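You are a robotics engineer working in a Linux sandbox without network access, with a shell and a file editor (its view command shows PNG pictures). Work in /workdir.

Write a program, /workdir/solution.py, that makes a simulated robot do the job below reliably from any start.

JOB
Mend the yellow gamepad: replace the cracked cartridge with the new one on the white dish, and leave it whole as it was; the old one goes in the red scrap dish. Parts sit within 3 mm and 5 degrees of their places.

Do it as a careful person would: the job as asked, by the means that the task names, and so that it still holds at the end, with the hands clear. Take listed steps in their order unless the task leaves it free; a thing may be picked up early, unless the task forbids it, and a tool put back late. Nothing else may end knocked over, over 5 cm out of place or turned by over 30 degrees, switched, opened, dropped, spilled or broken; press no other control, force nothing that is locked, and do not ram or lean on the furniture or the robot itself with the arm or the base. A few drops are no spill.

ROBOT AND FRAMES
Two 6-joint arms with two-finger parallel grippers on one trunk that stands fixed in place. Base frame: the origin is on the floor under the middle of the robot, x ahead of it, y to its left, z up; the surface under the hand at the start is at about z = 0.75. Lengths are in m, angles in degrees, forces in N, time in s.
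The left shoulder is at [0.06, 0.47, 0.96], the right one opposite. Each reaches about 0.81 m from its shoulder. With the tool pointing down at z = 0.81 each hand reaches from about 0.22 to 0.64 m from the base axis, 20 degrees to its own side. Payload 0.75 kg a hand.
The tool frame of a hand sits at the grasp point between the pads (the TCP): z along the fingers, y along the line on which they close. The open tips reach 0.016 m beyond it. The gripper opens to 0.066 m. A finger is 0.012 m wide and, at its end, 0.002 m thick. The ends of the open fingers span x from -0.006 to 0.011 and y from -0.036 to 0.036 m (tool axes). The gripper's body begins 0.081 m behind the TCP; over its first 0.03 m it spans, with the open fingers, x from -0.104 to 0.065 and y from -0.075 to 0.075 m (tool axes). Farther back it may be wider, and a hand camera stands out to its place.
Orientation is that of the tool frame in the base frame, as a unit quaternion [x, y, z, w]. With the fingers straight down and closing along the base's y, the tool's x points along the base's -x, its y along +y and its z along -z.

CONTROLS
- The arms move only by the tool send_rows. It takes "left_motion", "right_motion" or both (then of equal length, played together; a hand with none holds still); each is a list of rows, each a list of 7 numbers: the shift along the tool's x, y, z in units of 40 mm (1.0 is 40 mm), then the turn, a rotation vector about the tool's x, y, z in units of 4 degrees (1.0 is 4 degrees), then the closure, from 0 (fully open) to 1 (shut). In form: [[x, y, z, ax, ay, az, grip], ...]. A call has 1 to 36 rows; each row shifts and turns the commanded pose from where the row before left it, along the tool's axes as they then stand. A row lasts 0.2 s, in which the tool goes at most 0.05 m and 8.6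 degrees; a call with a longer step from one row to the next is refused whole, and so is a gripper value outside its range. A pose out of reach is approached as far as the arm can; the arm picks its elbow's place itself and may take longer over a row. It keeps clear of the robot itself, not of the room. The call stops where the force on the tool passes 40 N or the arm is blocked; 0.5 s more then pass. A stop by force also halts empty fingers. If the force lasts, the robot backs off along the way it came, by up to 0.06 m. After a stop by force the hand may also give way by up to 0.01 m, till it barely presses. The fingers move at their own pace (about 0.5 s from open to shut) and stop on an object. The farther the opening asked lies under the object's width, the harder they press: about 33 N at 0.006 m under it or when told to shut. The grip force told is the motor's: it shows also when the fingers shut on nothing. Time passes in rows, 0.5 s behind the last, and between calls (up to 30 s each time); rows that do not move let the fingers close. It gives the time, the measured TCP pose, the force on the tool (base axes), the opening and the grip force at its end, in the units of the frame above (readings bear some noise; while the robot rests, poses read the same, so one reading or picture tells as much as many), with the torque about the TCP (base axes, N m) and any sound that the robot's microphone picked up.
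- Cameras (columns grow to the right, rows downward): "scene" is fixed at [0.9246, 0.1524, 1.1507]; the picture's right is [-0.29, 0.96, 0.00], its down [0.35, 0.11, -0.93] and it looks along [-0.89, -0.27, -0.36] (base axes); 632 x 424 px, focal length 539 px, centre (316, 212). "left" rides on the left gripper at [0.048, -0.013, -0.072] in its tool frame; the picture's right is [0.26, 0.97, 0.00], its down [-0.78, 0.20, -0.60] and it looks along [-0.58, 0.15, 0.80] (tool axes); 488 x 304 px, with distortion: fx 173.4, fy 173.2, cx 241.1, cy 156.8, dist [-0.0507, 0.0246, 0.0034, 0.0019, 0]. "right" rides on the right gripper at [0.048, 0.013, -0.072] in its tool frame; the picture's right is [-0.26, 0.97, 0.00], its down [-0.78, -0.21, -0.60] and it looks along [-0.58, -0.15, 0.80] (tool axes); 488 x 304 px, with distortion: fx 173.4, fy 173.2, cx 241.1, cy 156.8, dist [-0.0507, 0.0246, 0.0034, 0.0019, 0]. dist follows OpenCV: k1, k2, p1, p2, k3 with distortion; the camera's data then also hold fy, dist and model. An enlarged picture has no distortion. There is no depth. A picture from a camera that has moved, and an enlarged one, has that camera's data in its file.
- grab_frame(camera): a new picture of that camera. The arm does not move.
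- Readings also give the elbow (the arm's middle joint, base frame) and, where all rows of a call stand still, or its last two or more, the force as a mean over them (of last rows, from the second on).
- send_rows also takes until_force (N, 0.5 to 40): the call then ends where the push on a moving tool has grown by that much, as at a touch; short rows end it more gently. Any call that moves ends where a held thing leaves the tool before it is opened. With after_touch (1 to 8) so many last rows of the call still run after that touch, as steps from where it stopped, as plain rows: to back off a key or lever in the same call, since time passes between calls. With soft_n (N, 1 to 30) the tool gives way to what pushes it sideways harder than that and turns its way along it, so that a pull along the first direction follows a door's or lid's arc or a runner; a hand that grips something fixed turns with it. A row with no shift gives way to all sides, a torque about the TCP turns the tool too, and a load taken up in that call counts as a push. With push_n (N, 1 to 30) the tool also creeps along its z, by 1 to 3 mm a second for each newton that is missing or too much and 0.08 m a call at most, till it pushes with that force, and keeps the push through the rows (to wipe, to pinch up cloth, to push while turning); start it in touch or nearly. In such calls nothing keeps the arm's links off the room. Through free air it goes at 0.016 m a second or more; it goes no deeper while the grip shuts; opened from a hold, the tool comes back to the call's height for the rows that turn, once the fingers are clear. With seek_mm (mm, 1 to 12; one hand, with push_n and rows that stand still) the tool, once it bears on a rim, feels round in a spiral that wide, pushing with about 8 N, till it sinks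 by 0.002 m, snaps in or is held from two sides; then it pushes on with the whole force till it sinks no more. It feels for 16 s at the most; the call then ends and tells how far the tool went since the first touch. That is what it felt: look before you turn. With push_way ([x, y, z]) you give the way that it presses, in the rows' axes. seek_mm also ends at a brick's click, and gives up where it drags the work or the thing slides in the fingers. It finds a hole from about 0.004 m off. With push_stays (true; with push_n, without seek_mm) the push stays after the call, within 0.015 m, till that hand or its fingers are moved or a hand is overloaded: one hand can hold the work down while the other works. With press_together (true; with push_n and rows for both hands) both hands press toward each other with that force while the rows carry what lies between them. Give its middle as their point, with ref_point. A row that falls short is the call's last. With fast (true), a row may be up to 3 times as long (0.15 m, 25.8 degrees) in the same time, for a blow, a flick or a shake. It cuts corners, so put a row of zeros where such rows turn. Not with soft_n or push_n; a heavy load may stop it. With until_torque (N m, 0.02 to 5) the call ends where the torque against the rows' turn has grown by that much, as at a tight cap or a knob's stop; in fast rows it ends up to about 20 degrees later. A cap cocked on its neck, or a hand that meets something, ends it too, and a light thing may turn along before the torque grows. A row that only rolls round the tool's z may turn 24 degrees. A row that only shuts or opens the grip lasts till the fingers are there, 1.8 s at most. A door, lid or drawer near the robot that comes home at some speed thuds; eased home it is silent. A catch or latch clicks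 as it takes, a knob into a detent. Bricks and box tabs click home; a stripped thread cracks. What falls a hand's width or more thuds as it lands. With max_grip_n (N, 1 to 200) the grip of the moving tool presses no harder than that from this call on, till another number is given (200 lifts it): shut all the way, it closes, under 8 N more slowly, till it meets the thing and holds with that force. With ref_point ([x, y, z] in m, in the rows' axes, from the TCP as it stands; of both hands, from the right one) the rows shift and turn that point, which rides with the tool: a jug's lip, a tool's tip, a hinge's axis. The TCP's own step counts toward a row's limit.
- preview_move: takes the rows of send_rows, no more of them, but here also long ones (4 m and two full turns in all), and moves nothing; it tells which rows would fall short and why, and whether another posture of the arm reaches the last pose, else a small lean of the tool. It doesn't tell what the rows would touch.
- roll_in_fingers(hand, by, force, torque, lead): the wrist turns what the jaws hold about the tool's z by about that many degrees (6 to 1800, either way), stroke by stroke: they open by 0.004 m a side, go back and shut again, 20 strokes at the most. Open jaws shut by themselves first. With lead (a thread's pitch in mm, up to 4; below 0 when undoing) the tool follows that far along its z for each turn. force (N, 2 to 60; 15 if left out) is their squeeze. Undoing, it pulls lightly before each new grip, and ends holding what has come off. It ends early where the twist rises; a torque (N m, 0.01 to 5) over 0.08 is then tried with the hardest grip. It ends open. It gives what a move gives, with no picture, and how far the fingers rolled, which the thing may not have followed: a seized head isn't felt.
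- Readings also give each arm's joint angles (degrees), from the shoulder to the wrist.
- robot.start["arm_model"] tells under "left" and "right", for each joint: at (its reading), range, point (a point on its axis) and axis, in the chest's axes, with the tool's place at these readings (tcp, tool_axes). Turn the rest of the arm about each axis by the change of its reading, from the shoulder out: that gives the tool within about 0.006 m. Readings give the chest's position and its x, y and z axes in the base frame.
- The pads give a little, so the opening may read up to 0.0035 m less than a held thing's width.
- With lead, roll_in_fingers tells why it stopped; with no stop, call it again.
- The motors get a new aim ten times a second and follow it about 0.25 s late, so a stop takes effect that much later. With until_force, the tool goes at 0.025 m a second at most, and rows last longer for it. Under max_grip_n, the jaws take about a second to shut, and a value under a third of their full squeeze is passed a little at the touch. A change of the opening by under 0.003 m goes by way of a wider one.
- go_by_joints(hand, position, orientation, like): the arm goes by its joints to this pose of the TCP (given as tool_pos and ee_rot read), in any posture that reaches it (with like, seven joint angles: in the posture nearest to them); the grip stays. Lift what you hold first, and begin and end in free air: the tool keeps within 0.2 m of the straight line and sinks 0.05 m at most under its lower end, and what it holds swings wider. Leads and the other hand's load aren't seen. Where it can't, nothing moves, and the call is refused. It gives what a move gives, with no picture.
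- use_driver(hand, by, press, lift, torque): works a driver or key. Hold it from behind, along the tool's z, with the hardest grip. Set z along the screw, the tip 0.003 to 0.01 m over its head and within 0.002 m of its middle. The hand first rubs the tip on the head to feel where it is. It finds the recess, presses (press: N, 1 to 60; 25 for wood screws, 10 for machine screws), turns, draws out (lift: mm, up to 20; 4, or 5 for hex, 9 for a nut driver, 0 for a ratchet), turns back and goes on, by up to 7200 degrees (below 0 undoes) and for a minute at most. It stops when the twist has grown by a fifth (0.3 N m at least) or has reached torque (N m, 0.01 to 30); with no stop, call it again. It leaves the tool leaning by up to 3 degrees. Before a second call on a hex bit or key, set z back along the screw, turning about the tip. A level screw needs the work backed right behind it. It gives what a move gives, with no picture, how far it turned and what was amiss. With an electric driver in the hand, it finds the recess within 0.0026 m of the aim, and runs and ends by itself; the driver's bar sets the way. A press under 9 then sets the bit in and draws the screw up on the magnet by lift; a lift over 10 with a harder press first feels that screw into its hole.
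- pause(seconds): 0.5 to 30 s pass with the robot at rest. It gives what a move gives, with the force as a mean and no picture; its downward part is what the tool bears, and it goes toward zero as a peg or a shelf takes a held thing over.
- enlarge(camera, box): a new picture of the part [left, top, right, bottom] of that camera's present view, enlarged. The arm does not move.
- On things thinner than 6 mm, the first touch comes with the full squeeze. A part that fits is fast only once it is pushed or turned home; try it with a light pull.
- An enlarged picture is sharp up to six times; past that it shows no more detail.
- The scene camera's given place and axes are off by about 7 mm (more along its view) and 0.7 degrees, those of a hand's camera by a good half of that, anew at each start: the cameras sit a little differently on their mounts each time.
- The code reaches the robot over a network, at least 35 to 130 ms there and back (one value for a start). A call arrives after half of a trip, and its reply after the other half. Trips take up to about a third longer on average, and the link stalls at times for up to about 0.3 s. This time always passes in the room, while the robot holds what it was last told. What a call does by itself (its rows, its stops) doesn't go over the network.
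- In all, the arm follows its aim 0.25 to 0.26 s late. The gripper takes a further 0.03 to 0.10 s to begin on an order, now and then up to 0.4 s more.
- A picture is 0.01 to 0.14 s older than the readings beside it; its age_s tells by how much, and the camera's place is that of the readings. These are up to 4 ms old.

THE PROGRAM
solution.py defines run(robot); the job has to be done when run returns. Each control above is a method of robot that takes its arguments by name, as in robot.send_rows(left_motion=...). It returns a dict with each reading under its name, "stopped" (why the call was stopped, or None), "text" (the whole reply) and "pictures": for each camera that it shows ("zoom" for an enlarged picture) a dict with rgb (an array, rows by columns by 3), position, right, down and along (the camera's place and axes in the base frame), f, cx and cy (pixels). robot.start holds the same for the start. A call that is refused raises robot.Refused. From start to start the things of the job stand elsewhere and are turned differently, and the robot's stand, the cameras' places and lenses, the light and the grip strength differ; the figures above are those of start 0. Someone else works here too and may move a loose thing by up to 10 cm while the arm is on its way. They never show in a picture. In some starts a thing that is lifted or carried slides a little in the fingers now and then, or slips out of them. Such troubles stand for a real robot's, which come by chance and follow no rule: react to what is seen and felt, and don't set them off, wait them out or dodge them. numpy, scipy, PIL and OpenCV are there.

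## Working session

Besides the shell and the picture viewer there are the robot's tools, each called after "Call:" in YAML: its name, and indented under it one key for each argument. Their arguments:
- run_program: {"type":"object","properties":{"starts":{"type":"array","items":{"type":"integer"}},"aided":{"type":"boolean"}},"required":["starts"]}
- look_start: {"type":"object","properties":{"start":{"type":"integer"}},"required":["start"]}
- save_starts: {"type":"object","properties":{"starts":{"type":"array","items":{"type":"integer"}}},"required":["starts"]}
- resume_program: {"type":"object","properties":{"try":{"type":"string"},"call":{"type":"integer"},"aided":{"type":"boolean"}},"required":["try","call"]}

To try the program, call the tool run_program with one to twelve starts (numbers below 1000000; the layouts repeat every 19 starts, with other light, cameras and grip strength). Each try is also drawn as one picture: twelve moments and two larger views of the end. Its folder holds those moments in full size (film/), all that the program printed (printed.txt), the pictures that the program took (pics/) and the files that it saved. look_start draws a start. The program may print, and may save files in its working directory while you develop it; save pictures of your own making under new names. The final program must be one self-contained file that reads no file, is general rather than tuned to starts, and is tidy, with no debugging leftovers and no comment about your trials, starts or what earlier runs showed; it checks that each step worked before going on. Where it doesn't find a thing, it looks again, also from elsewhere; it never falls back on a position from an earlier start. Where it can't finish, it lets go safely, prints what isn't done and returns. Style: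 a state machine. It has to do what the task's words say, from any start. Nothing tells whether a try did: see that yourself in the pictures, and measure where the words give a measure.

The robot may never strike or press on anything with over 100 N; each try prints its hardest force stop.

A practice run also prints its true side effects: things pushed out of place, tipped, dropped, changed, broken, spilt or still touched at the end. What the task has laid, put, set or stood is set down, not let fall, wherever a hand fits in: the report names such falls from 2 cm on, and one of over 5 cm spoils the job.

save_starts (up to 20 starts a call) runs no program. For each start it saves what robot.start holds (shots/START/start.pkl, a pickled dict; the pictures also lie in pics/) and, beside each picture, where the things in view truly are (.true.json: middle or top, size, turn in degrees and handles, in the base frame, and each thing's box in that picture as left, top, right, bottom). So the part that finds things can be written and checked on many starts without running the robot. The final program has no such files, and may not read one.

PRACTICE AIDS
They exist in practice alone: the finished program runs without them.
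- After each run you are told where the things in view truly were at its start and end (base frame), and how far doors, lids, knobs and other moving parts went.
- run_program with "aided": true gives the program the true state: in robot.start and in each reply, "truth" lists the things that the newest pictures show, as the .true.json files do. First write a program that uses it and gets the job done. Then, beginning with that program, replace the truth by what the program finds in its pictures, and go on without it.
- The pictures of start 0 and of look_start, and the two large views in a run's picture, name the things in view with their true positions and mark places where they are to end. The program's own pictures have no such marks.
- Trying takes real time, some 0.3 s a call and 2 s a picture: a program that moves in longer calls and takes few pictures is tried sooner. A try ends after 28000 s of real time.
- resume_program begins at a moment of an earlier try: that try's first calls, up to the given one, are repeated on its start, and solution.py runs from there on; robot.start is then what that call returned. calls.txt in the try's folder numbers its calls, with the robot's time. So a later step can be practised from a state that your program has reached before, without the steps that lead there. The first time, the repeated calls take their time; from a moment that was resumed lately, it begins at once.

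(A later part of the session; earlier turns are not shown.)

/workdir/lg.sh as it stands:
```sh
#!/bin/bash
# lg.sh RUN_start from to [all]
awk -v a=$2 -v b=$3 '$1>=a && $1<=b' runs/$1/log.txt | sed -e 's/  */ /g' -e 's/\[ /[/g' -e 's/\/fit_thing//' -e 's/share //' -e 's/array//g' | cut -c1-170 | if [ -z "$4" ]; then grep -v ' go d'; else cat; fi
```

```bash
cd /workdir && ./lg.sh 047_start209 122 268 all | grep -vE 'search [a-z]* 0\.[0-6]|likely (game|scrap|new)|yellow|teal|red ' | cut -c1-125 | head -70
```

```text
 122.1 r go d [18.7 -191.3 -15.6] err [-1. -0.5 0.6] F [0.9 -0.4 -0.2] gap 65.9 w79
 122.1 CHOOSE thumb grip TABLE left turn 179 lean -82 to [490. 70. 754.8] -105 cpu 0.5
 122.1 TAKE thumb grip left
 132.3 l go d [-90.2 -68.3 -235.5] err [0.3 -1.1 -0.7] F [0.3 -0.4 -0.2] gap 65.9 w72
 133.2 fit#88 take/look black 0.94 n 63 [-9. -5.1 -11.8 1.7 -1.1 -0.8]
 135.4 l go d [-9.1 -3. -44.1] err [0.3 -0.6 0. ] F [-1.2 1.6 1.1] gap 32.9 w68
 135.4 fit#89 take/look black 1.00 n 95 [1.1 0.1 -0.7 0.4 -0.5 0.3]
 137.1 l go d [0.8 0.7 -4.7] err [0.8 -0.7 -0.1] F [1.8 -2.1 0.6] gap 32.9 w68
 138.9 l go d [-0.8 0.7 -17.9] err [0.3 -0.7 0.1] F [-1.7 0.8 0.3] gap 32.9 w66
 138.9 fit#90 take/look black 0.97 n 107 [0.3 0.3 0.2 0.1 -0.4 0.1]
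 140.4 l go d [0. 1. 0.1] err [-0.5 -0.3 -0.6] F [-2.5 3.8 0.5] gap 32.9 w66
 143.1 l GO d [0. 0. 12.] err [-1.2 0.1 -4.7] F [1. -3.2 -1.7] gap 17.8 w68
 143.1 CHOOSE thumb grip TABLE left turn 179 lean -82 to [490. 70. 755.3] -104 cpu 0.3
 143.1 LAY thumb grip left
 147.4 l go d [124. 2.7 40.2] err [-2. 0.8 -6. ] F [0.6 0.1 -1.8] gap 17.8 w51
 147.4 ZONE False seen 0.93 light [-265.2 -58.1 -21. ] pink [-20.2 -0.8 2.7]
 149.8 l go d [64.5 17.8 6. ] err [0.7 0.5 3.5] F [-4.4 0.8 0.2] gap 17.8 w57
 152.0 l go d [-0.7 -0.5 -34.5] err [0.3 0.1 1.8] F [-1. 0.9 0.1] gap 17.8 w56
 153.5 l GO d [-0.3 -0.1 -7.8] err [1.5 -0.3 5.1] F [-2.4 1. 4.2] gap 17.8 w56
 157.4 l GO d [0. 0. 40.] err [-0.3 0.7 -5.1] F [0.1 -0.5 -1.5] gap 32.6 w57
 157.4 SURVEY thumb grip left
 159.0 l go d [0. 0. 40.] err [-1. 0.6 -5.4] F [4.1 -0.9 -0.1] gap 32.6 w59
 165.7 l go d [-107.7 238.4 206.7] err [-1.7 0.3 4.8] F [0.6 -0.9 0.8] gap 32.6 w76
 166.7 likely thumb grip [([395., 85., 0.]), ([358., 12., 0.]), ([392., 2., 0.])]
 166.7 likely thumb grip [([370., -88., 0.]), ([388., -27., 0.]), ([378., -57., 0.])]
 166.7 fit#123 survey/search black 0.91 n 30 [4.4 26.9 1.2 -0.4 -0.6 0. ]
 166.7 fit#135 survey/search black 0.87 n 13 [-8.2 -25.7 4.5 -1.6 -1.9 33.9]
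 166.7 fit#139 survey/search black 0.79 n 15 [-11.8 -24. 3.6 -1.9 -2.5 26.2]
 166.7 fit#140 survey/search black 0.74 n 14 [-9.6 -19.9 5.8 -1.5 -5.6 -1.2]
 166.7 fit#143 survey/search black 0.85 n 34 [-2.7 5.2 8.2 -0.7 -0.4 -0. ]
 166.7 fit#144 survey/search black 0.88 n 36 [-2.8 4.5 7.4 -4.3 0.1 11.9]
 166.7 fit#145 survey/search black 0.76 n 19 [-0.9 0.9 3.1 0.8 0.2 -21.7]
 166.7 fit#148 survey/search black 0.89 n 32 [-2.3 8.5 6.6 -2. -0.3 11. ]
 166.7 fit#149 survey/search black 0.88 n 22 [-1.7 7.1 4.8 0.6 0.2 -22.6]
 166.7 fit#150 survey/search black 0.78 n 14 [0.2 2.4 -1. -1.3 -5. -1.5]
 166.7 fit#151 survey/search black 0.78 n 14 [-3.2 -3.8 -3.8 -2.4 4.7 -5.8]
 166.7 fit#152 survey/search black 0.82 n 27 [-1.9 12.9 10.5 0.9 2.5 -4.1]
 166.7 FOUND new cartridge TABLE [-77.2 84.9 -4. ] tilt 0
 166.7 likely thumb grip [([410., -113., 0.]), ([365., -83., 0.]), ([602., -40., 0.])]
 166.7 likely thumb grip [([375., -93., 0.]), ([372., -40., 0.]), ([402., -37., 0.])]
 166.7 fit#246 survey/search black 0.88 n 36 [1.6 -6.1 8.2 -1. -0.8 -0. ]
 166.7 fit#247 survey/search black 0.91 n 20 [-0.2 0.7 -4.1 -2.5 -1.5 24.2]
 166.7 fit#248 survey/search black 0.82 n 28 [2.1 -7.4 4.9 -3.2 -1. -15.9]
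 166.7 fit#249 survey/search black 0.83 n 15 [2. -0.2 -0.7 -0. -4.1 15.9]
 166.7 fit#251 survey/search black 0.85 n 29 [1.2 -4.2 6.2 -2.6 -0.9 27.5]
 166.7 fit#252 survey/search black 0.88 n 29 [1.2 -4.2 6.2 -2.9 -1.1 -17.4]
 166.7 fit#255 survey/search black 0.75 n 24 [1.8 -5.7 3.2 0.2 -0.3 -1.7]
 166.7 fit#256 survey/search black 0.84 n 37 [-27.8 -11.7 11.6 0.4 -0.2 0. ]
 166.7 fit#257 survey/search black 0.81 n 30 [-27.9 -12. 7.1 -2.7 -0.7 22.3]
 166.7 fit#258 survey/search black 0.84 n 21 [-28. -6.4 -0.2 1. 0.2 -12.1]
 166.7 fit#261 survey/search black 0.81 n 22 [-29.1 -3.8 1.7 -3.8 -0.5 23.2]
 166.7 fit#265 survey/search black 0.72 n 28 [-27.4 -12.6 8. 0.4 0.2 -1.9]
 189.1 l go d [21.7 -187.5 10.9] err [-1.8 0.6 -3.4] F [-1.7 1. -2.3] gap 65.5 w64
 192.2 r go d [-17.9 190.2 16.9] err [-0.4 0. -1.3] F [0.8 0.4 0.5] gap 65.9 w61
 192.2 likely thumb grip [([392., 88., 0.]), ([382., 122., 0.]), ([372., 10., 0.])]
 192.2 likely thumb grip [([372., -88., 0.]), ([388., -35., 0.])]
 192.2 fit#317 survey/search black 0.93 n 26 [-13.8 -14.8 8.4 0.4 -0.4 -0. ]
 192.2 fit#326 survey/search black 0.89 n 25 [-14.4 -15.6 1. 2.5 2.9 0. ]
 192.2 likely thumb grip [([382., 130., 0.]), ([588., -10., 0.]), ([370., -88., 0.])]
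 192.2 likely thumb grip [([372., -90., 0.]), ([388., -42., 0.])]
 208.6 l go d [-92.6 14. 12.4] err [-0. -2.9 -1.3] F [3. -3.8 2. ] gap 65.5 w88
 213.0 r go d [-69.7 -19.5 4.2] err [-0.6 0.5 -0.3] F [0.8 1. 0.2] gap 65.9 w88
 213.0 likely thumb grip [([438., 100., 0.]), ([395., 88., 0.]), ([422., 140., 0.])]
 213.0 likely thumb grip [([382., -35., 0.]), ([368., -85., 0.])]
 213.0 likely thumb grip [([430., 140., 0.]), ([382., 127., 0.]), ([440., 105., 0.])]
 213.0 likely thumb grip [([370., -88., 0.]), ([382., -42., 0.])]
 213.0 fit#500 survey/search black 0.92 n 33 [-7. -6.4 8.2 0.6 2.3 -0. ]
 213.0 fit#509 survey/search black 0.84 n 26 [-6.2 -6. -0.2 -1.1 3.2 -2.7]
 227.6 l go d [138.1 271.2 -65. ] err [0.3 1.2 -1.2] F [-0.4 -0.3 -1.5] gap 65.5 w86
 232.5 r go d [150.4 -271.3 -55. ] err [-0.5 -1.4 -1.7] F [-1.7 0.2 -1.6] gap 65.9 w83
```

```bash
cd /workdir && wc -l src/*.py && cat src/e_hand.py
```

```text
  135 src/a_geom.py
  229 src/b_arm.py
  235 src/c_fit.py
  201 src/d_shapes.py
  195 src/e_hand.py
   55 src/f_plan.py
  689 src/g_job.py
   76 src/x_dev.py
   26 src/y_drop.py
   11 src/y_res.py
 1852 total


# ---------------------------------------------------------------- hands

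class Hand(Arm):
    """An arm with its camera, and the part that it holds with that part's pose in the hand."""

    def __init__(self, robot, side, heard):
        super().__init__(robot, side, heard)
        self.lens = View(robot.start["pictures"][side])
        self.mount = self.told_mount = inverse(self.reading) @ self.lens.told
        self.finger_shots, self.mount_error = [], np.inf
        self.part = self.hold = None
        self.hold_seen = self.stale = False

    @property
    def camera(self):
        return self.pose @ self.mount

    def bodies(self):
        """What the hand's camera always has before it."""
        held = [(self.part.solids, self.pose @ self.hold)] if self.part else []
        return held + [(finger_solids(self.gap), self.pose)]

    def points(self):
        held = apply(self.hold, self.part.corners) if self.part else np.zeros((0, 3))
        return np.r_[hand_points(self.gap), held]

    def picture(self):
        return View(self.robot.grab_frame(camera=self.side)["pictures"][self.side])

    def close_up(self, point, width):
        """An enlarged picture that shows so much round a point."""
        seen, size = apply(inverse(self.camera), point), self.lens.size
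        half = size / 2 * np.clip(width / max(seen[2], 0.01) * self.lens.f / size[0], 1 / 6, 1)
        middle = np.clip(self.lens.pixels(seen), half, size - half)
        box = [int(round(v)) for v in (*(middle - half), *(middle + half))]
        return View(self.robot.enlarge(camera=self.side, box=box)["pictures"]["zoom"])

    def calibrate(self):
        """Finds from the fingers' outlines how the camera truly sits on the hand; each new background helps."""
        shots = self.finger_shots = self.finger_shots[-6:]
        for gap in (0.036, 0.060):
            self.open_to(gap)
            view = self.close_up(apply(self.pose, -6 * MM * UP), 0.11)
            shots.append((view, self.told_mount, finger_solids(self.gap), [], []))
        self.open_to(FULL_GAP)
        fit = max((fitted(shots[k:] + shots[:k], np.eye(4), [4 * MM] * 3 + [0.005] * 3, 12 * MM, np.zeros(3))
                   for k in range(len(shots))), key=lambda fit: fit.share)
        if fit.share > 0.35:
            self.mount = inverse(fit.pose) @ self.told_mount
            self.mount_error = np.sqrt(np.linalg.eigvalsh(fit.variance[:3, :3]).max())

    def mistakes_end(self, view, t):
        """Whether a picture shows a grip the other way up than at this pose; only its foot has a hole."""
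        on_head = t[2, 2] < 0
        spots = np.array([ring(0, 0, 0 if on_head else 16.8, radius) for radius in (1, 5)]) * MM
        middle, face = np.median(sampled(view.looks, view.pixels(apply(inverse(self.camera) @ t, spots)))[..., 0], 1)
        return abs(t[2, 2]) > 0.8 and on_head != (middle < face - 0.5)

    def levelled(self, seen, known):
        """A seen pose, swung about the fingertips and lifted till it has the tilt and the height of a known one."""
        axis = np.cross(seen[:3, :3] @ known[2, :3], UP)
        swing = pose(self.pose[:3, 3], rotation(unit(axis) * np.arcsin(size_of(axis))))
        level = swing @ shifted(seen, -self.pose[:3, 3])
        return raised(level, known[2, 3] - level[2, 3])


# ---------------------------------------------------------------- the table from above

def pinkness(looks):
    return looks[..., 1] - looks[..., 2] / 1.5


def coloured(looks, colour):
    """Where looks, counted from the table's, are of a colour."""
    light, red, yellow = np.moveaxis(looks, -1, 0)
    pink = pinkness(looks)
    return {"bare": (pink > -0.018) & (pink < 0.04),
            "yellow": (yellow > 0.12) & (red < 0.1),
            "red": red > 0.16,
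            "teal": (pink < -0.06) & (yellow < 0) & (light < 0.05),
            "brown": (pink < -0.03) & (light < -0.3),
            "grey": (pink < -0.015) & (light < -0.45),
            "black": light < -0.75}[colour]


class Chart:
    """A grid over the work area: where bare table was seen, and what follows from that."""

    CELL, CORNER, SHAPE = 2.5 * MM, np.array([0.05, -0.65]), (300, 480)
    TRUNK_FRONT, TRUNK_TOP = 0.185, 0.075      # of the robot's cross-beam; its top over the table
    CLUTTER, BULK = 0.03, 0.085                # heights taken for small and for large unknown things

    def __init__(self):
        self.places = self.CORNER + self.CELL * np.moveaxis(np.indices(self.SHAPE), 0, -1)
        self.votes = np.zeros(self.SHAPE)
        self.bare = np.zeros(self.SHAPE, bool)
        self.ground = np.zeros(self.SHAPE, np.float32)

    def at(self, grid, points):
        cells = np.rint((points[..., :2] - self.CORNER) / self.CELL).astype(int)
        cells = np.clip(cells, 0, np.array(self.SHAPE) - 1)
        return grid[cells[..., 0], cells[..., 1]]

    def disc(self, radius):
        return cv2.getStructuringElement(cv2.MORPH_ELLIPSE, (2 * int(round(radius / self.CELL)) + 1,) * 2)

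    def patch(self, outline, margin):
        corners = np.int32(np.rint((outline[:, :2] - self.CORNER) / self.CELL))
        return cv2.dilate(cv2.fillPoly(np.zeros(self.SHAPE, np.uint8), [corners[:, ::-1].copy()], 1), self.disc(margin))

    def footprint(self, thing, margin=0.0):
        return self.patch(apply(thing.pose, thing.outline), margin + 12 * MM * thing.tipped)

    def from_above(self, view, camera, ahead, z):
        """The looks of a picture on a level plane, counted from the table's look, and where the plane is in sight."""
        hidden = np.zeros(view.size[::-1], np.uint8)
        for solids, t in ahead:
            for solid in solids:
                corners = view.pixels(apply(inverse(camera) @ t, solid.outline(inverse(camera) @ t)))
                cv2.fillPoly(hidden, [np.int32(np.clip(corners, -3e4, 3e4))], 1)
        pixels = view.pixels(apply(inverse(camera), np.dstack([self.places, np.full(self.SHAPE, z)])))
        seen = view.holds(pixels, 2) & (sampled(cv2.dilate(hidden, np.ones((7, 7))), pixels) == 0)
        looks = cv2.GaussianBlur(sampled(view.looks, pixels), (0, 0), 0.8)
        middle = looks[seen & (np.abs(self.places - (0.42, -0.12)) < (0.17, 0.3)).all(-1)]
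        if len(middle) < 200:
            return looks, np.zeros_like(seen)
        bright = middle[middle[:, 0] > np.percentile(middle[:, 0], 75) - 0.6]
        table = np.median(bright[np.abs(pinkness(bright) - np.percentile(pinkness(bright), 70)) < 0.012], 0)
        return looks - table, seen

    def add(self, view, camera, ahead):
        looks, seen = self.from_above(view, camera, ahead, TABLE_Z)
        looks = cv2.GaussianBlur(looks, (0, 0), 1.0)
        self.votes += (seen & (looks[..., 0] > -0.9)) * np.where(coloured(looks, "bare"), 1, -1)

    def complete(self, things):
        """Takes whatever is on the table and is neither bare nor one of the known things for an obstacle."""
        bare = cv2.morphologyEx(np.uint8(self.votes > 0), cv2.MORPH_CLOSE, self.disc(5 * MM))
        pieces, _ = ndimage.label(cv2.morphologyEx(bare, cv2.MORPH_OPEN, self.disc(5 * MM)))
        if not pieces.any():
            raise Trouble("the table is not in sight")
        self.bare = pieces == np.argmax(np.bincount(pieces[pieces > 0]))
        table = cv2.fillConvexPoly(np.zeros_like(bare), cv2.convexHull(cv2.findNonZero(np.uint8(self.bare))), 1)
        unknown = cv2.erode(np.maximum.accumulate(table), self.disc(10 * MM)) & ~self.bare
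        for thing in things:
            unknown &= self.footprint(thing, 15 * MM) == 0
        self.ground = np.float32(np.maximum(self.CLUTTER * cv2.morphologyEx(unknown, cv2.MORPH_OPEN, self.disc(7 * MM)),
                                            self.BULK * cv2.morphologyEx(unknown, cv2.MORPH_OPEN, self.disc(45 * MM))))
        self.ground[self.places[..., 0] < self.TRUNK_FRONT] = self.TRUNK_TOP

    def newcomers(self, view, camera, ahead, zone):
        """Charts what a picture shows standing on a zone of bare table; whether there is anything."""
        looks, seen = self.from_above(view, camera, ahead, TABLE_Z + 8 * MM)
        solid = seen & np.any([coloured(looks, colour) for colour in ("black", "grey", "teal", "brown", "red")], 0)
        patches, _ = ndimage.label(cv2.morphologyEx(np.uint8(solid & self.bare), cv2.MORPH_OPEN, self.disc(5 * MM)))
        found = (patches > 0) & np.isin(patches, patches[zone > 0])
        self.bare &= ~found
        self.ground[found] = self.CLUTTER
        return found.any()

    def tops(self, things):
        """How high things reach at each place or just beside it."""
        tops = TABLE_Z + self.ground
        for thing in things:
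            tops = np.maximum(tops, self.footprint(thing) * np.float32(thing.pose[2, 3] + thing.height))
        return cv2.dilate(tops, self.disc(12 * MM))

    def room(self, things):
        """How far the table is bare round each place."""
        free = self.bare.copy()
        for thing in things:
            free &= self.footprint(thing) == 0
        return ndimage.distance_transform_edt(free) * self.CELL

    def likely_poses(self, view, camera, ahead, thing, allowed, floor):
        """The poses on a floor at which a picture shows a patch of the thing's colour and outline, the best first."""
        looks, seen = self.from_above(view, camera, ahead, floor + thing.middle[2])
        alike = np.float32(np.where(seen, coloured(looks, thing.colour), 0.3))
        half = int((size_of(thing.outline).max() + 20 * MM) / self.CELL)
        yaws = np.arange(0, max(thing.period, DEG), 7.5 * DEG)
        scores = []
        for yaw in yaws:
            corners = apply(flat_pose(0, 0, 0, yaw), thing.outline)[:, 1::-1] / self.CELL + half
            inside = cv2.fillPoly(np.zeros((2 * half + 1,) * 2, np.uint8), [np.int32(np.rint(corners))], 1)
            around = cv2.dilate(inside, self.disc(18 * MM)) - cv2.dilate(inside, self.disc(5 * MM))
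            scores.append(cv2.filter2D(alike, -1, inside / inside.sum() - around / around.sum()))
        score, best = np.max(scores, 0) * allowed, np.argmax(scores, 0)
        poses = []
        while len(poses) < 3 and score.max() > 0.3:
            cell = np.unravel_index(score.argmax(), self.SHAPE)
            poses.append(flat_pose(*self.places[cell], floor, yaws[best[cell]]))
            score[size_of(self.places - self.places[cell]) < half * self.CELL] = 0
        return poses
```

```bash
cd /workdir && cat src/g_job.py | head -520
```

```text
# ---------------------------------------------------------------- the job

class State(Enum):
    SURVEY = auto()
    CHOOSE = auto()
    TAKE = auto()
    LAY = auto()
    SEAT = auto()
    DIAGNOSE = auto()
    INSPECT = auto()
    RECOVER = auto()
    GIVE_UP = auto()
    DONE = auto()


# Places of the left hand as (x, y, z, heading, lean); the right hand's are their mirror images.
REST = (0.38, 0.30, 1.04, -90, 45)
VIEWPOINTS = [REST, (0.40, 0.11, 1.05, -90, 40), (0.32, 0.13, 1.06, 180, -9), (0.46, 0.40, 1.0, -90, 35),
              (0.27, 0.22, 1.02, 180, 0), (0.30, 0.20, 1.0, -90, 30)]
BETWEEN_HANDS = np.array([0.36, 0.0, TABLE_Z])
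FAR, NEAR = 24 * MM, 6 * MM        # how far from its supposed place a thing is looked for
HOVER = 40 * MM
HOLD_DOWN = 18.0
MOST_TROUBLES, MOST_FUMBLES, MOST_STEPS = 14, 6, 150


class Mender:
    """The state machine: each state is a method that returns the next state."""

    def __init__(self, robot):
        self.robot, self.heard = robot, []
        self.hands = [Hand(robot, side, self.heard) for side in ("left", "right")]
        self.chart = Chart()
        self.pad, self.dish, self.cover = new_pad(), new_dish(), new_cover().seated(0, PAD_TOP)
        self.grips = [new_grip().seated(x, GRIP_FOOT) for x in (STICK, -STICK)]
        self.old = new_cartridge("cracked cartridge", "brown").seated(STICK, SOCKET_FLOOR)
        self.sound = new_cartridge("sound cartridge", "teal").seated(-STICK, SOCKET_FLOOR)
        self.new = new_cartridge("new cartridge", "teal")
        self.new.seat, self.diagnosed = self.old.seat, False
        self.parts = [*self.grips, self.cover, self.old, self.sound, self.new]
        self.hand = self.part = self.grasp = self.target = self.bound_for = self.helper = None
        self.troubles = self.fumbles = 0      # in all, and since the last part was taken

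    def run(self):
        states = {State.SURVEY: self.survey, State.CHOOSE: self.choose, State.TAKE: self.take, State.LAY: self.lay,
                  State.SEAT: self.seat, State.DIAGNOSE: self.diagnose, State.INSPECT: self.inspect,
                  State.RECOVER: self.recover}
        state = State.SURVEY
        for _ in range(MOST_STEPS):
            if state not in states:
                break
            try:
                state = states[state]()
            except Moved:
                state = State.CHOOSE
            except (Trouble, self.robot.Refused) as trouble:
                print("Trouble in %s: %s" % (state.name, trouble))
                self.troubles, self.fumbles = self.troubles + 1, self.fumbles + 1
                hopeful = self.troubles < MOST_TROUBLES and self.fumbles < MOST_FUMBLES
                state = State.RECOVER if hopeful else State.GIVE_UP
        if state is not State.DONE:
            self.give_up()

    # ------------------------------------------------------------ what is known

    def steps_left(self):
        """Parts with the places that they still have to go to, in order."""
        if self.old.place is not Place.DISH or self.new.place is not Place.PAD:
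            steps = [(part, Place.TABLE) for part in (*self.grips, self.cover)]
            steps += [(self.old, Place.DISH), (self.new, Place.PAD)]
        else:
            steps = [(grip, Place.TABLE) for grip in self.grips if self.cover.place is not Place.PAD]
            steps += [(part, Place.PAD) for part in (self.cover, *self.grips)]
        return [(part, place) for part, place in steps if part.place is not place]

    def pose_of(self, part):
        if part.place is Place.HAND:
            return self.hand.pose @ self.hand.hold
        return self.pad.pose @ part.seat if part.place is Place.PAD else part.pose

    def loose_parts(self):
        return [part for part in self.parts if part.place is Place.TABLE or part.astray]

    def loose_things(self, *but):
        things = [self.pad, self.dish, *self.loose_parts()]
        return [thing for thing in things if thing.pose is not None and thing not in but]

    def is_on_pad(self, part):
        return apply(self.pose_of(part), part.middle)[2] > TABLE_Z + PAD_TOP * MM

    def is_at_seat(self, t, seat):
        return size_of((t - self.pad.pose @ seat)[:2, 3]) < 8 * MM

    def tops(self, *but):
        self.pad.height = (SHAFT_TOP + 7 * any(grip.place is Place.PAD for grip in self.grips)) * MM
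        return self.chart.tops(self.loose_things(*but))

    def dress_pad(self):
        """Gives the gamepad the shape that it has with the parts now on it."""
        solids = shell_solids()
        if self.cover.place is Place.PAD:
            solids += moved(cover_solids(0), 0, PAD_TOP)
        elif not self.cover.astray:
            cartridges = [part for part in (self.old, self.sound, self.new) if part.place is Place.PAD]
            for part in cartridges:
                shape = cartridge_solids(part.colour if self.diagnosed else "teal", PAD_TOP - SOCKET_FLOOR)
                solids += moved(shape, part.seat[0, 3] / MM, SOCKET_FLOOR)
            if len(cartridges) < 2:
                solids += moved(socket_solids(), self.old.seat[0, 3] / MM, SOCKET_FLOOR)
        for grip in self.grips:
            if grip.place is Place.PAD:
                solids += moved(grip.solids, grip.seat[0, 3] / MM, GRIP_FOOT)
        self.pad.solids = solids

    def now_at(self, part, place):
        part.place = place
        self.dress_pad()

    def lose(self, part, t):
        """Notes that a part has come to rest somewhere near this pose."""
        part.pose = flat_pose(*t[:2, 3], TABLE_Z, yaw_of(t))
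        self.now_at(part, Place.LOST)

    def resting(self, hand, thing, seen, known):
        """A seen pose put right: level like a known one, or for a part astray, on the table if it is nearly so."""
        if not thing.astray:
            return hand.levelled(seen, known)
        drop = apply(seen, thing.corners)[:, 2].min() - TABLE_Z
        return raised(seen, -drop) if abs(drop) < 15 * MM else seen

    def note_found(self, hand, thing, seen):
        """Notes where a thing was seen; a lost part is then astray unless it stands where it may stay."""
        if thing.place is Place.LOST:
            if self.chart.at(self.chart.footprint(self.dish), seen[:3, 3]):
                self.now_at(thing, Place.DISH if thing is self.old else Place.ASTRAY)
            else:
                stands = seen[2, 3] < TABLE_Z + 12 * MM and tilt_of(seen) < 10 * DEG
                self.now_at(thing, Place.TABLE if stands else Place.ASTRAY)
        thing.pose = self.resting(hand, thing, seen, ON_TABLE)

    def other(self, hand):
        return self.hands[hand is self.hands[0]]

    def is_fast(self, before):
        """Whether the part in work is snapped in, by the last sound that it made."""
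        for sound in reversed(self.heard):
            if "snap" in sound or "pop" in sound:
                return "snap" in sound
        return before

    # ------------------------------------------------------------ seeing

    def fit_thing(self, hand, thing, view, guess, reach):
        """The fit of a thing that stands about at a pose, or None if it doesn't show there."""
        spin = 0.3 if thing.period or is_tipped(guess) else 1e-4
        if thing is self.pad:
            spread = [0.02] * 3 + [0.07] * 3 if reach > NEAR else [0.01] * 3 + [0.03] * 3
        else:
            spread = [0.02, 0.02, 0.01, 0.1, 0.1, spin] if thing.astray else [0.02, 0.02, 0.005, 1e-4, 1e-4, spin]
        floors = (self.dish, self.pad) if thing.astray or thing.place is Place.DISH else ()
        behind = [(floor.solids, floor.pose) for floor in floors]
        other = self.other(hand)
        ahead = (other.bodies() if size_of((other.pose - guess)[:3, 3]) < 0.1 else []) + hand.bodies()
        solids = thing.solids if (inverse(guess) @ hand.camera)[2, 3] > thing.middle[2] else thing.solids[::-1]
        fit = fitted([(view, hand.camera, solids, behind, ahead)], guess, spread, reach, thing.middle)
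        if fit.share < 0.55 or fit.count <= 20 or self.is_twin(hand, thing, fit.pose):
            return None
        return None if thing in self.grips and hand.mistakes_end(view, fit.pose) else fit

    def guesses(self, hand, thing, view):
        """The poses that a wide picture suggests for a thing; a lost part may also lie on the gamepad."""
        chart, lost = self.chart, thing.place is Place.LOST
        allowed = chart.places[..., 0] < 0.7
        if thing.pose is not None:
            allowed &= size_of(chart.places - thing.pose[:2, 3]) < 0.2 + 0.04 * self.fumbles
        for known in self.loose_things(thing) if thing in self.parts else []:
            if known.place is not Place.LOST and (known in self.parts or not lost):
                allowed &= chart.footprint(known, 4 * MM if lost else 10 * MM) == 0
        shot = view, hand.camera, hand.bodies(), thing
        poses = chart.likely_poses(*shot, allowed, TABLE_Z)
        if lost:
            poses += chart.likely_poses(*shot, allowed * chart.footprint(self.pad), TABLE_Z + PAD_TOP * MM)
            poses.append(raised(self.pad.pose @ thing.seat, thing.rim / 2))
        return poses

    def is_twin(self, hand, thing, t):
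        """Whether what was seen at a pose lies in one line of sight with another part that looks the same."""
        eye = hand.camera[:3, 3]
        twins = [part for part in self.parts if part is not thing and part.colour == thing.colour]
        spots = [apply(self.pose_of(part), part.middle) for part in twins if part.place not in (Place.HAND, Place.LOST)]
        return any(size_of(np.cross(unit(apply(t, thing.middle) - eye), spot - eye)) < 12 * MM for spot in spots)

    def search(self, hand, thing, view):
        """Looks for a thing in a wide picture, then closely at the likeliest places; its pose, or None."""
        lost, best = thing.place is Place.LOST, None
        for guess in self.guesses(hand, thing, view):
            if thing.pose is not None:
                turn = wrapped(yaw_of(guess) - yaw_of(thing.pose), thing.period) if thing.period else 0
                guess = flat_pose(*guess[:3, 3], yaw_of(thing.pose) + turn)
            close = hand.close_up(apply(guess, thing.middle), thing.span + 2 * FAR)
            turns = {2 * np.pi: [0, -12, 12], 0: [0]}.get(thing.period, [0, -15, 15, -30, 30, 45])
            starts = [guess @ flat_pose(0, 0, 0, turn * DEG) for turn in turns]
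            for start in starts + (thing.tipped_poses(guess) if lost else []):
                fit = self.fit_thing(hand, thing, close, start, FAR)
                if fit and (best is None or fit.share > best.share):
                    best = fit
                if fit and fit.share > 0.8 and not lost:
                    break
            if best and (best.share > 0.92 or not lost):
                break
        return best.pose if best and (best.share > 0.78 or not lost) else None

    def draw_chart(self, shots, correction):
        """Charts the table, and shifts all that is known so that it agrees best with the fingertips' readings."""
        self.chart = Chart()
        for view, camera, ahead in shots:
            self.chart.add(view, correction @ camera, [(solids, correction @ t) for solids, t in ahead])
        for thing in self.loose_things():
            thing.pose = correction @ thing.pose
        for hand in self.hands:
            hand.anchor(np.eye(4), correction)
            hand.stale = False
        self.chart.complete(self.loose_things())

    def look(self, hand, thing, reach):
        """Measures where a thing stands, and corrects the hand's readings by it; searches if it has gone."""
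        view = hand.close_up(apply(thing.pose, thing.middle), thing.span + 2 * reach)
        fit = self.fit_thing(hand, thing, view, thing.pose, reach)
        if fit is None and reach < FAR:
            fit = self.fit_thing(hand, thing, view, thing.pose, FAR)
        if fit is None and thing in self.loose_parts():
            self.lose(thing, thing.pose)
        finder, seen = hand, fit and fit.pose
        for eye in (hand, self.other(hand)):
            if seen is None:
                finder, seen = eye, self.search(eye, thing, eye.picture())
        if seen is None:
            raise Trouble("the %s is not in sight" % thing.name)
        if thing.place is Place.LOST:
            self.note_found(finder, thing, seen)
            raise Moved()
        level = self.resting(finder, thing, seen, thing.pose)
        change = gap_between(thing.pose, level)
        stayed = size_of(change[:3]) < reach and size_of(change[3:]) < 12 * DEG
        if thing is not self.pad:
            thing.pose = level
        elif stayed or finder.stale:
            finder.stale = False
        else:
            thing.pose, self.other(finder).stale = level, True
        finder.anchor(seen, thing.pose)
        if not stayed or finder is not hand:
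            raise Moved()
        return view

    def look_at_held(self, hand):
        """Measures how a part lies in the fingers; the last measure stands unless the part has clearly slid."""
        part = hand.part
        if abs(hand.gap - part.gap) > 3 * MM:
            raise Trouble("the %s is not well in the fingers" % part.name)
        if part.tipped:
            return
        view = hand.close_up(apply(hand.pose @ hand.hold, part.middle), part.span)
        behind = [(thing.solids, inverse(hand.pose) @ thing.pose) for thing in (self.dish, self.pad)]
        shot = view, hand.mount, part.solids, behind, [(finger_solids(hand.gap), np.eye(4))]
        unchanged = Fit([shot], hand.hold, [1e-6] * 6, 0, part.middle).share if hand.hold_seen else 0
        for reach in (4 * MM, 12 * MM):
            fit = fitted([shot], hand.hold, [0.004, 0.0003, 0.004, 0.005, 0.06, 0.005], reach, part.middle)
            if unchanged > max(fit.share - 0.15, 0.5):
                return
            if fit.share > 0.5 and fit.count > 25:
                hand.hold, hand.hold_seen = fit.pose, True
                return
        raise Trouble("the %s does not show in the fingers" % part.name)

    def sits_well(self, hand, part):
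        """Whether a close look shows a part in its seat."""
        seat = self.pad.pose @ part.seat
        view = hand.close_up(apply(seat, part.middle), part.span)
        under = shell_solids() + (moved(cover_solids(0), 0, PAD_TOP) if part in self.grips else [])
        solids = part.solids if part.snaps else cartridge_solids(part.colour, PAD_TOP - SOCKET_FLOOR)
        over = [grip for grip in self.grips if part is self.cover and grip.place is Place.PAD]
        ahead = [(grip.solids, self.pose_of(grip)) for grip in over]
        shot = view, hand.camera, solids, [(under, self.pad.pose)], ahead + hand.bodies()
        fit = fitted([shot], seat, [0.001, 0.001, 0.004, 0.03, 0.03, 0.02], 3 * MM, part.middle)
        off = gap_between(seat @ pose(part.middle), fit.pose @ pose(part.middle))
        return fit.share > 0.45 and size_of(off[:2]) < 2 * MM and off[2] < 3 * MM and size_of(off[3:]) < 4 * DEG

    # ------------------------------------------------------------ moving

    def rise_for(self, hand, poses):
        """How much higher than at these poses a hand has to be to clear all things, and parts wherever they are."""
        points = apply_all(poses, hand.points())
        tops = np.maximum(self.chart.at(self.tops(), points), TABLE_Z + self.new.height)
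        return np.maximum((tops - points[..., 2]).max(-1) + (12 if hand.part else 20) * MM, 0)

    def travel(self, hand, goal):
        """Goes to a pose, rising as much as it takes to pass over everything."""
        if not hand.aligned:
            hand.align()
        poses = hand.route(goal)
        apart = np.abs(np.subtract.outer(*[np.arange(len(poses))] * 2))
        poses[:, 2, 3] += np.maximum(self.rise_for(hand, poses) - 8 * MM * np.maximum(apart - 2, 0), 0).max(1)
        hand.follow([*poses, goal], 0.12 if hand.part else 0.22)

    def go_to(self, hand, place):
        x, y, z, heading, lean = place
        mirror = 1 if hand.side == "left" else -1
        goal = pose((x, y * mirror, z), tool_axes(heading * mirror * DEG, lean * DEG))
        if np.abs(gap_between(hand.pose, goal) / np.repeat([0.03, 0.15], 3)).max() > 1:
            if hand.pose[2, 3] < TABLE_Z + 0.1:
                hand.move(raised(hand.pose, 0.04), 0.12)
            self.travel(hand, goal)

    def withdraw(self, hand):
        self.go_to(hand, REST)
        if hand.closure > 0 and not hand.part:
            hand.open_to(FULL_GAP)

    def withdraw_both(self):
        for hand in self.hands:
            self.withdraw(hand)

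    def let_go(self, hand, part):
        """Opens round a part and rises clear of it."""
        hand.relax()
        hand.open_to(part.width + 12 * MM)
        hand.part = None
        hand.move(raised(hand.pose, 0.04), 0.05, free=False)

    def hold_pad_down(self):
        """The other hand presses its closed fingers on the gamepad, beside the cover and clear of the buttons."""
        hand, press = self.other(self.hand), self.helper
        hand.open_to(0)
        self.travel(hand, raised(self.pad.pose @ press, 0.05))
        self.look(hand, self.pad, FAR)
        hand.move(raised(self.pad.pose @ press, 0.02))
        self.look(hand, self.pad, NEAR)
        hand.touch_down(self.pad.pose @ press)
        hand.press(HOLD_DOWN)

    def is_taken(self, hand):
        """Looks from beside the held part's place on the table whether something has been put there meanwhile."""
        hover = raised(self.target @ inverse(hand.hold), HOVER)
        ways = apply(flat_pose(0, 0, 0, yaw_of(hover)), np.array([(-35, 55, 0), (-35, -55, 0), (0, 0, 0)]) * MM)
        spots = [raised(spot, self.rise_for(hand, spot)) for spot in (shifted(hover, way) for way in ways)]
        costs = (0, 2, 20) if hand.side == "left" else (2, 0, 20)
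        _, spot = cheapest([(cost, spot, [(hand, spot)]) for cost, spot in zip(costs, spots)])
        self.travel(hand, hover if spot is None else spot)
        zone = self.chart.patch(apply(self.target, hand.part.outline), 10 * MM)
        return self.chart.newcomers(hand.picture(), hand.camera, hand.bodies(), zone)

    def hover_over_pad(self):
        """Brings a hand to where it has a good close view of the gamepad."""
        tops, options = self.tops(self.pad), []
        for hand in self.hands:
            for turn in np.arange(0, 360, 30) * DEG:
                for lean in LEANS:
                    goal = self.pad.pose @ pose(UP * 0.085, tool_axes(turn, lean))
                    cost = strain(hand, goal, hand_points(FULL_GAP), self.chart, tops) + (hand is not self.hand)
                    options.append((cost + abs(lean - 25 * DEG) * 4 + abs(np.sin(turn)), (hand, goal), [(hand, goal)]))
        _, choice = cheapest(options)
        if choice is None:
            raise Trouble("the gamepad is out of reach")
        self.hand, goal = choice
        self.withdraw(self.other(self.hand))
        self.travel(self.hand, goal)
        self.hand.open_to(FULL_GAP)
        self.look(self.hand, self.pad, FAR)
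        return self.look(self.hand, self.pad, NEAR)

    # ------------------------------------------------------------ planning

    def targets(self, part, start, place):
        """The poses that a part may be given at a place, and what speaks against each."""
        if place is Place.TABLE:
            things = self.loose_things()
            if part in self.grips and self.cover.place is Place.PAD:
                choice = self.plan(self.cover, Place.TABLE)
                if choice:
                    self.cover.pose = choice[2]
                    things.append(self.cover)
            near = BETWEEN_HANDS if part.place is Place.TABLE else self.pad.pose[:3, 3]
            return parking_poses(part, part.stance(yaw_of(start)), near, self.chart, self.chart.room(things))
        if place is Place.DISH:
            poses = [self.dish.pose @ flat_pose(0, 0, DISH_FLOOR * MM, turn) for turn in np.arange(0, 360, 15) * DEG]
        else:
            turns = turns_of(part) if part.period else [0]
            poses = [self.pad.pose @ part.seat @ flat_pose(0, 0, 0, turn) for turn in turns]
        costs = np.abs(wrapped(yaw_of(np.array(poses)) - yaw_of(start))) / (90 * DEG)
        if part is self.cover:
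            costs = np.array([0.0, 12.0])
        return np.array(poses), costs

    def helper_options(self, hand, turn):
        """Where the other hand may best hold the gamepad down while this one works at such a turn: cost and pose."""
        helper, tops, side = self.other(hand), self.tops(self.pad), np.sign(np.cos(turn))
        options = []
        for swing in np.radians([0, 15, -15, 30, -30, 45, -45]):
            for lean in np.radians([40, 32]):
                press = pose((side * 0.048, -0.009, PAD_TOP * MM + 5 * MM * np.sin(lean)),
                             tool_axes(turn + np.pi + swing, lean))
                goal = self.pad.pose @ press
                cost = strain(helper, goal, hand_points(0), self.chart, tops) + (swing / 0.5) ** 2 + (lean < 35 * DEG)
                options.append((cost, press, [(helper, goal)]))
        return cheapest(options)

    def crowding(self, t):
        """How nearly the fingers of a hand at this pose open toward the nearest stick beside them."""
        ways = (apply(self.pad.pose, np.outer((STICK, -STICK), (MM, 0, 0))) - t[:3, 3])[:, :2]
        return abs(t[:2, 1] @ unit(min((way for way in ways if size_of(way) > 10 * MM), key=size_of)))

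    def grasps(self, part):
        """The ways to take a part, each as cost, hand, grasp and helper's place."""
        start, on_pad = self.pose_of(part), self.is_on_pad(part)
        held_down = on_pad and part.snaps and not part.tipped and self.is_at_seat(start, part.seat)
        tops, points = self.tops(part, self.pad if on_pad else None), hand_points(part.width + 12 * MM)
        for hand in self.hands:
            for turn in (0, np.pi) if held_down or part.tipped else turns_of(part):
                extra, helper, leans = 0, None, LEANS[:4] if part.tipped else LEANS
                if held_down:
                    extra, helper = self.helper_options(hand, turn + yaw_of(inverse(self.pad.pose) @ start))
                    close = helper is not None and abs(helper[0, 3] - part.seat[0, 3]) < 0.04
                    extra, leans = extra + 3 * (not close), LEANS[int(close):3]
                for lean in leans:
                    grasp = part.grasp(turn, lean)
                    cost = extra + strain(hand, start @ grasp, points, self.chart, tops)
                    cost += ((lean - LEANS[int(part.tipped)]) / (15 * DEG)) ** 2 + on_pad * self.crowding(start @ grasp)
                    yield cost + np.random.rand() * min(self.troubles, 4), hand, grasp, helper

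    def plan(self, part, place):
        """The easiest hand, grasp, target and helper's place for moving a part, or None."""
        start, laden = self.pose_of(part), part.place is Place.HAND
        poses, costs = self.targets(part, start, place)
        tops = self.tops(part, {Place.PAD: self.pad, Place.DISH: self.dish}.get(place))
        points, spare = hand_points(part.width + 12 * MM), 0.02 * (place is Place.TABLE)
        options = []
        for cost, hand, grasp, helper in [(0, self.hand, inverse(self.hand.hold), None)] if laden else self.grasps(part):
            if cost < np.inf and len(poses):
                totals = cost + costs + strain(hand, poses @ grasp, points, self.chart, tops, spare)
                for k in np.argsort(totals)[:4]:
                    stops = [(hand, poses[k] @ grasp)] + ([] if laden else [(hand, start @ grasp)])
                    options.append((totals[k], (hand, grasp, poses[k], helper), stops))
        return cheapest(options)[1]

    # ------------------------------------------------------------ states

    def survey(self):
        """Looks over the table with both hands, till both have seen the gamepad and all loose things are found."""
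        for part in self.loose_parts():
            if part.pose is not None:
                self.lose(part, part.pose)
        self.dress_pad()
        missing = [self.dish, *self.loose_parts()]
        shots, tips, eyes = [], [], set()
        self.withdraw_both()
        for hand in self.hands:
            hand.forget()
        for viewpoint in VIEWPOINTS:
            for hand in self.hands:
                self.go_to(hand, viewpoint)
                if hand.mount_error > 0.2 * MM and not hand.part:
                    hand.calibrate()
            for hand in [hand for hand in self.hands if hand.mount_error < 0.6 * MM]:
                view = hand.picture()
                seen = self.search(hand, self.pad, view)
                if seen is not None:
                    if not eyes:
                        self.pad.pose = hand.levelled(seen, ON_TABLE)
                    hand.anchor(seen, self.pad.pose)
                    shots.append((view, hand.camera, hand.bodies()))
                    tips.append((hand.pose[:3, 3], hand.reading[:3, 3]))
                    eyes.add(hand)
                for thing in list(missing) if hand in eyes else []:
                    seen = self.search(hand, thing, view)
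                    if seen is not None:
                        self.note_found(hand, thing, seen)
                        missing.remove(thing)
            if len(shots) > 2 and not missing and all(hand in eyes and hand.mount_error < 0.3 * MM for hand in self.hands):
                self.draw_chart(shots, flat_match(*zip(*tips)))
                return State.CHOOSE
        for part in self.parts:
            if eyes and part in missing and self.dish not in missing:
                self.now_at(part, Place.LOST)
        raise Trouble("the %s is nowhere to be seen" % (missing[0] if eyes and missing else self.pad).name)

    def choose(self):
        """Picks the next step and plans it."""
        steps = self.steps_left()
        if not steps:
            return State.INSPECT
        self.part, self.bound_for = steps[0]
        held = self.hand and self.hand.part
        if held and (self.fumbles > 1 or held is not self.part):
            self.part, self.bound_for = held, Place.TABLE
        elif self.part is self.old and not self.diagnosed:
            return State.DIAGNOSE
        if self.part.tipped:
            self.bound_for = Place.TABLE
        choice = self.plan(self.part, self.bound_for)
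        if choice is None and self.bound_for is not Place.TABLE:
            self.bound_for, self.troubles = Place.TABLE, self.troubles + 1
            choice = self.plan(self.part, self.bound_for)
        if choice is None:
            raise Trouble("no hand can move the %s" % self.part.name)
        self.hand, self.grasp, self.target, self.helper = choice
        self.withdraw(self.other(self.hand))
        if not held:
            return State.TAKE
        return State.SEAT if self.bound_for is Place.PAD else State.LAY

    def take(self):
        """Grasps a part and lifts it clear."""
        hand, part = self.hand, self.part
        on_pad, carrier = self.is_on_pad(part), self.pad if part.place is Place.PAD else part

        def aim(height):
            return raised(self.pose_of(part) @ self.grasp, height)
```

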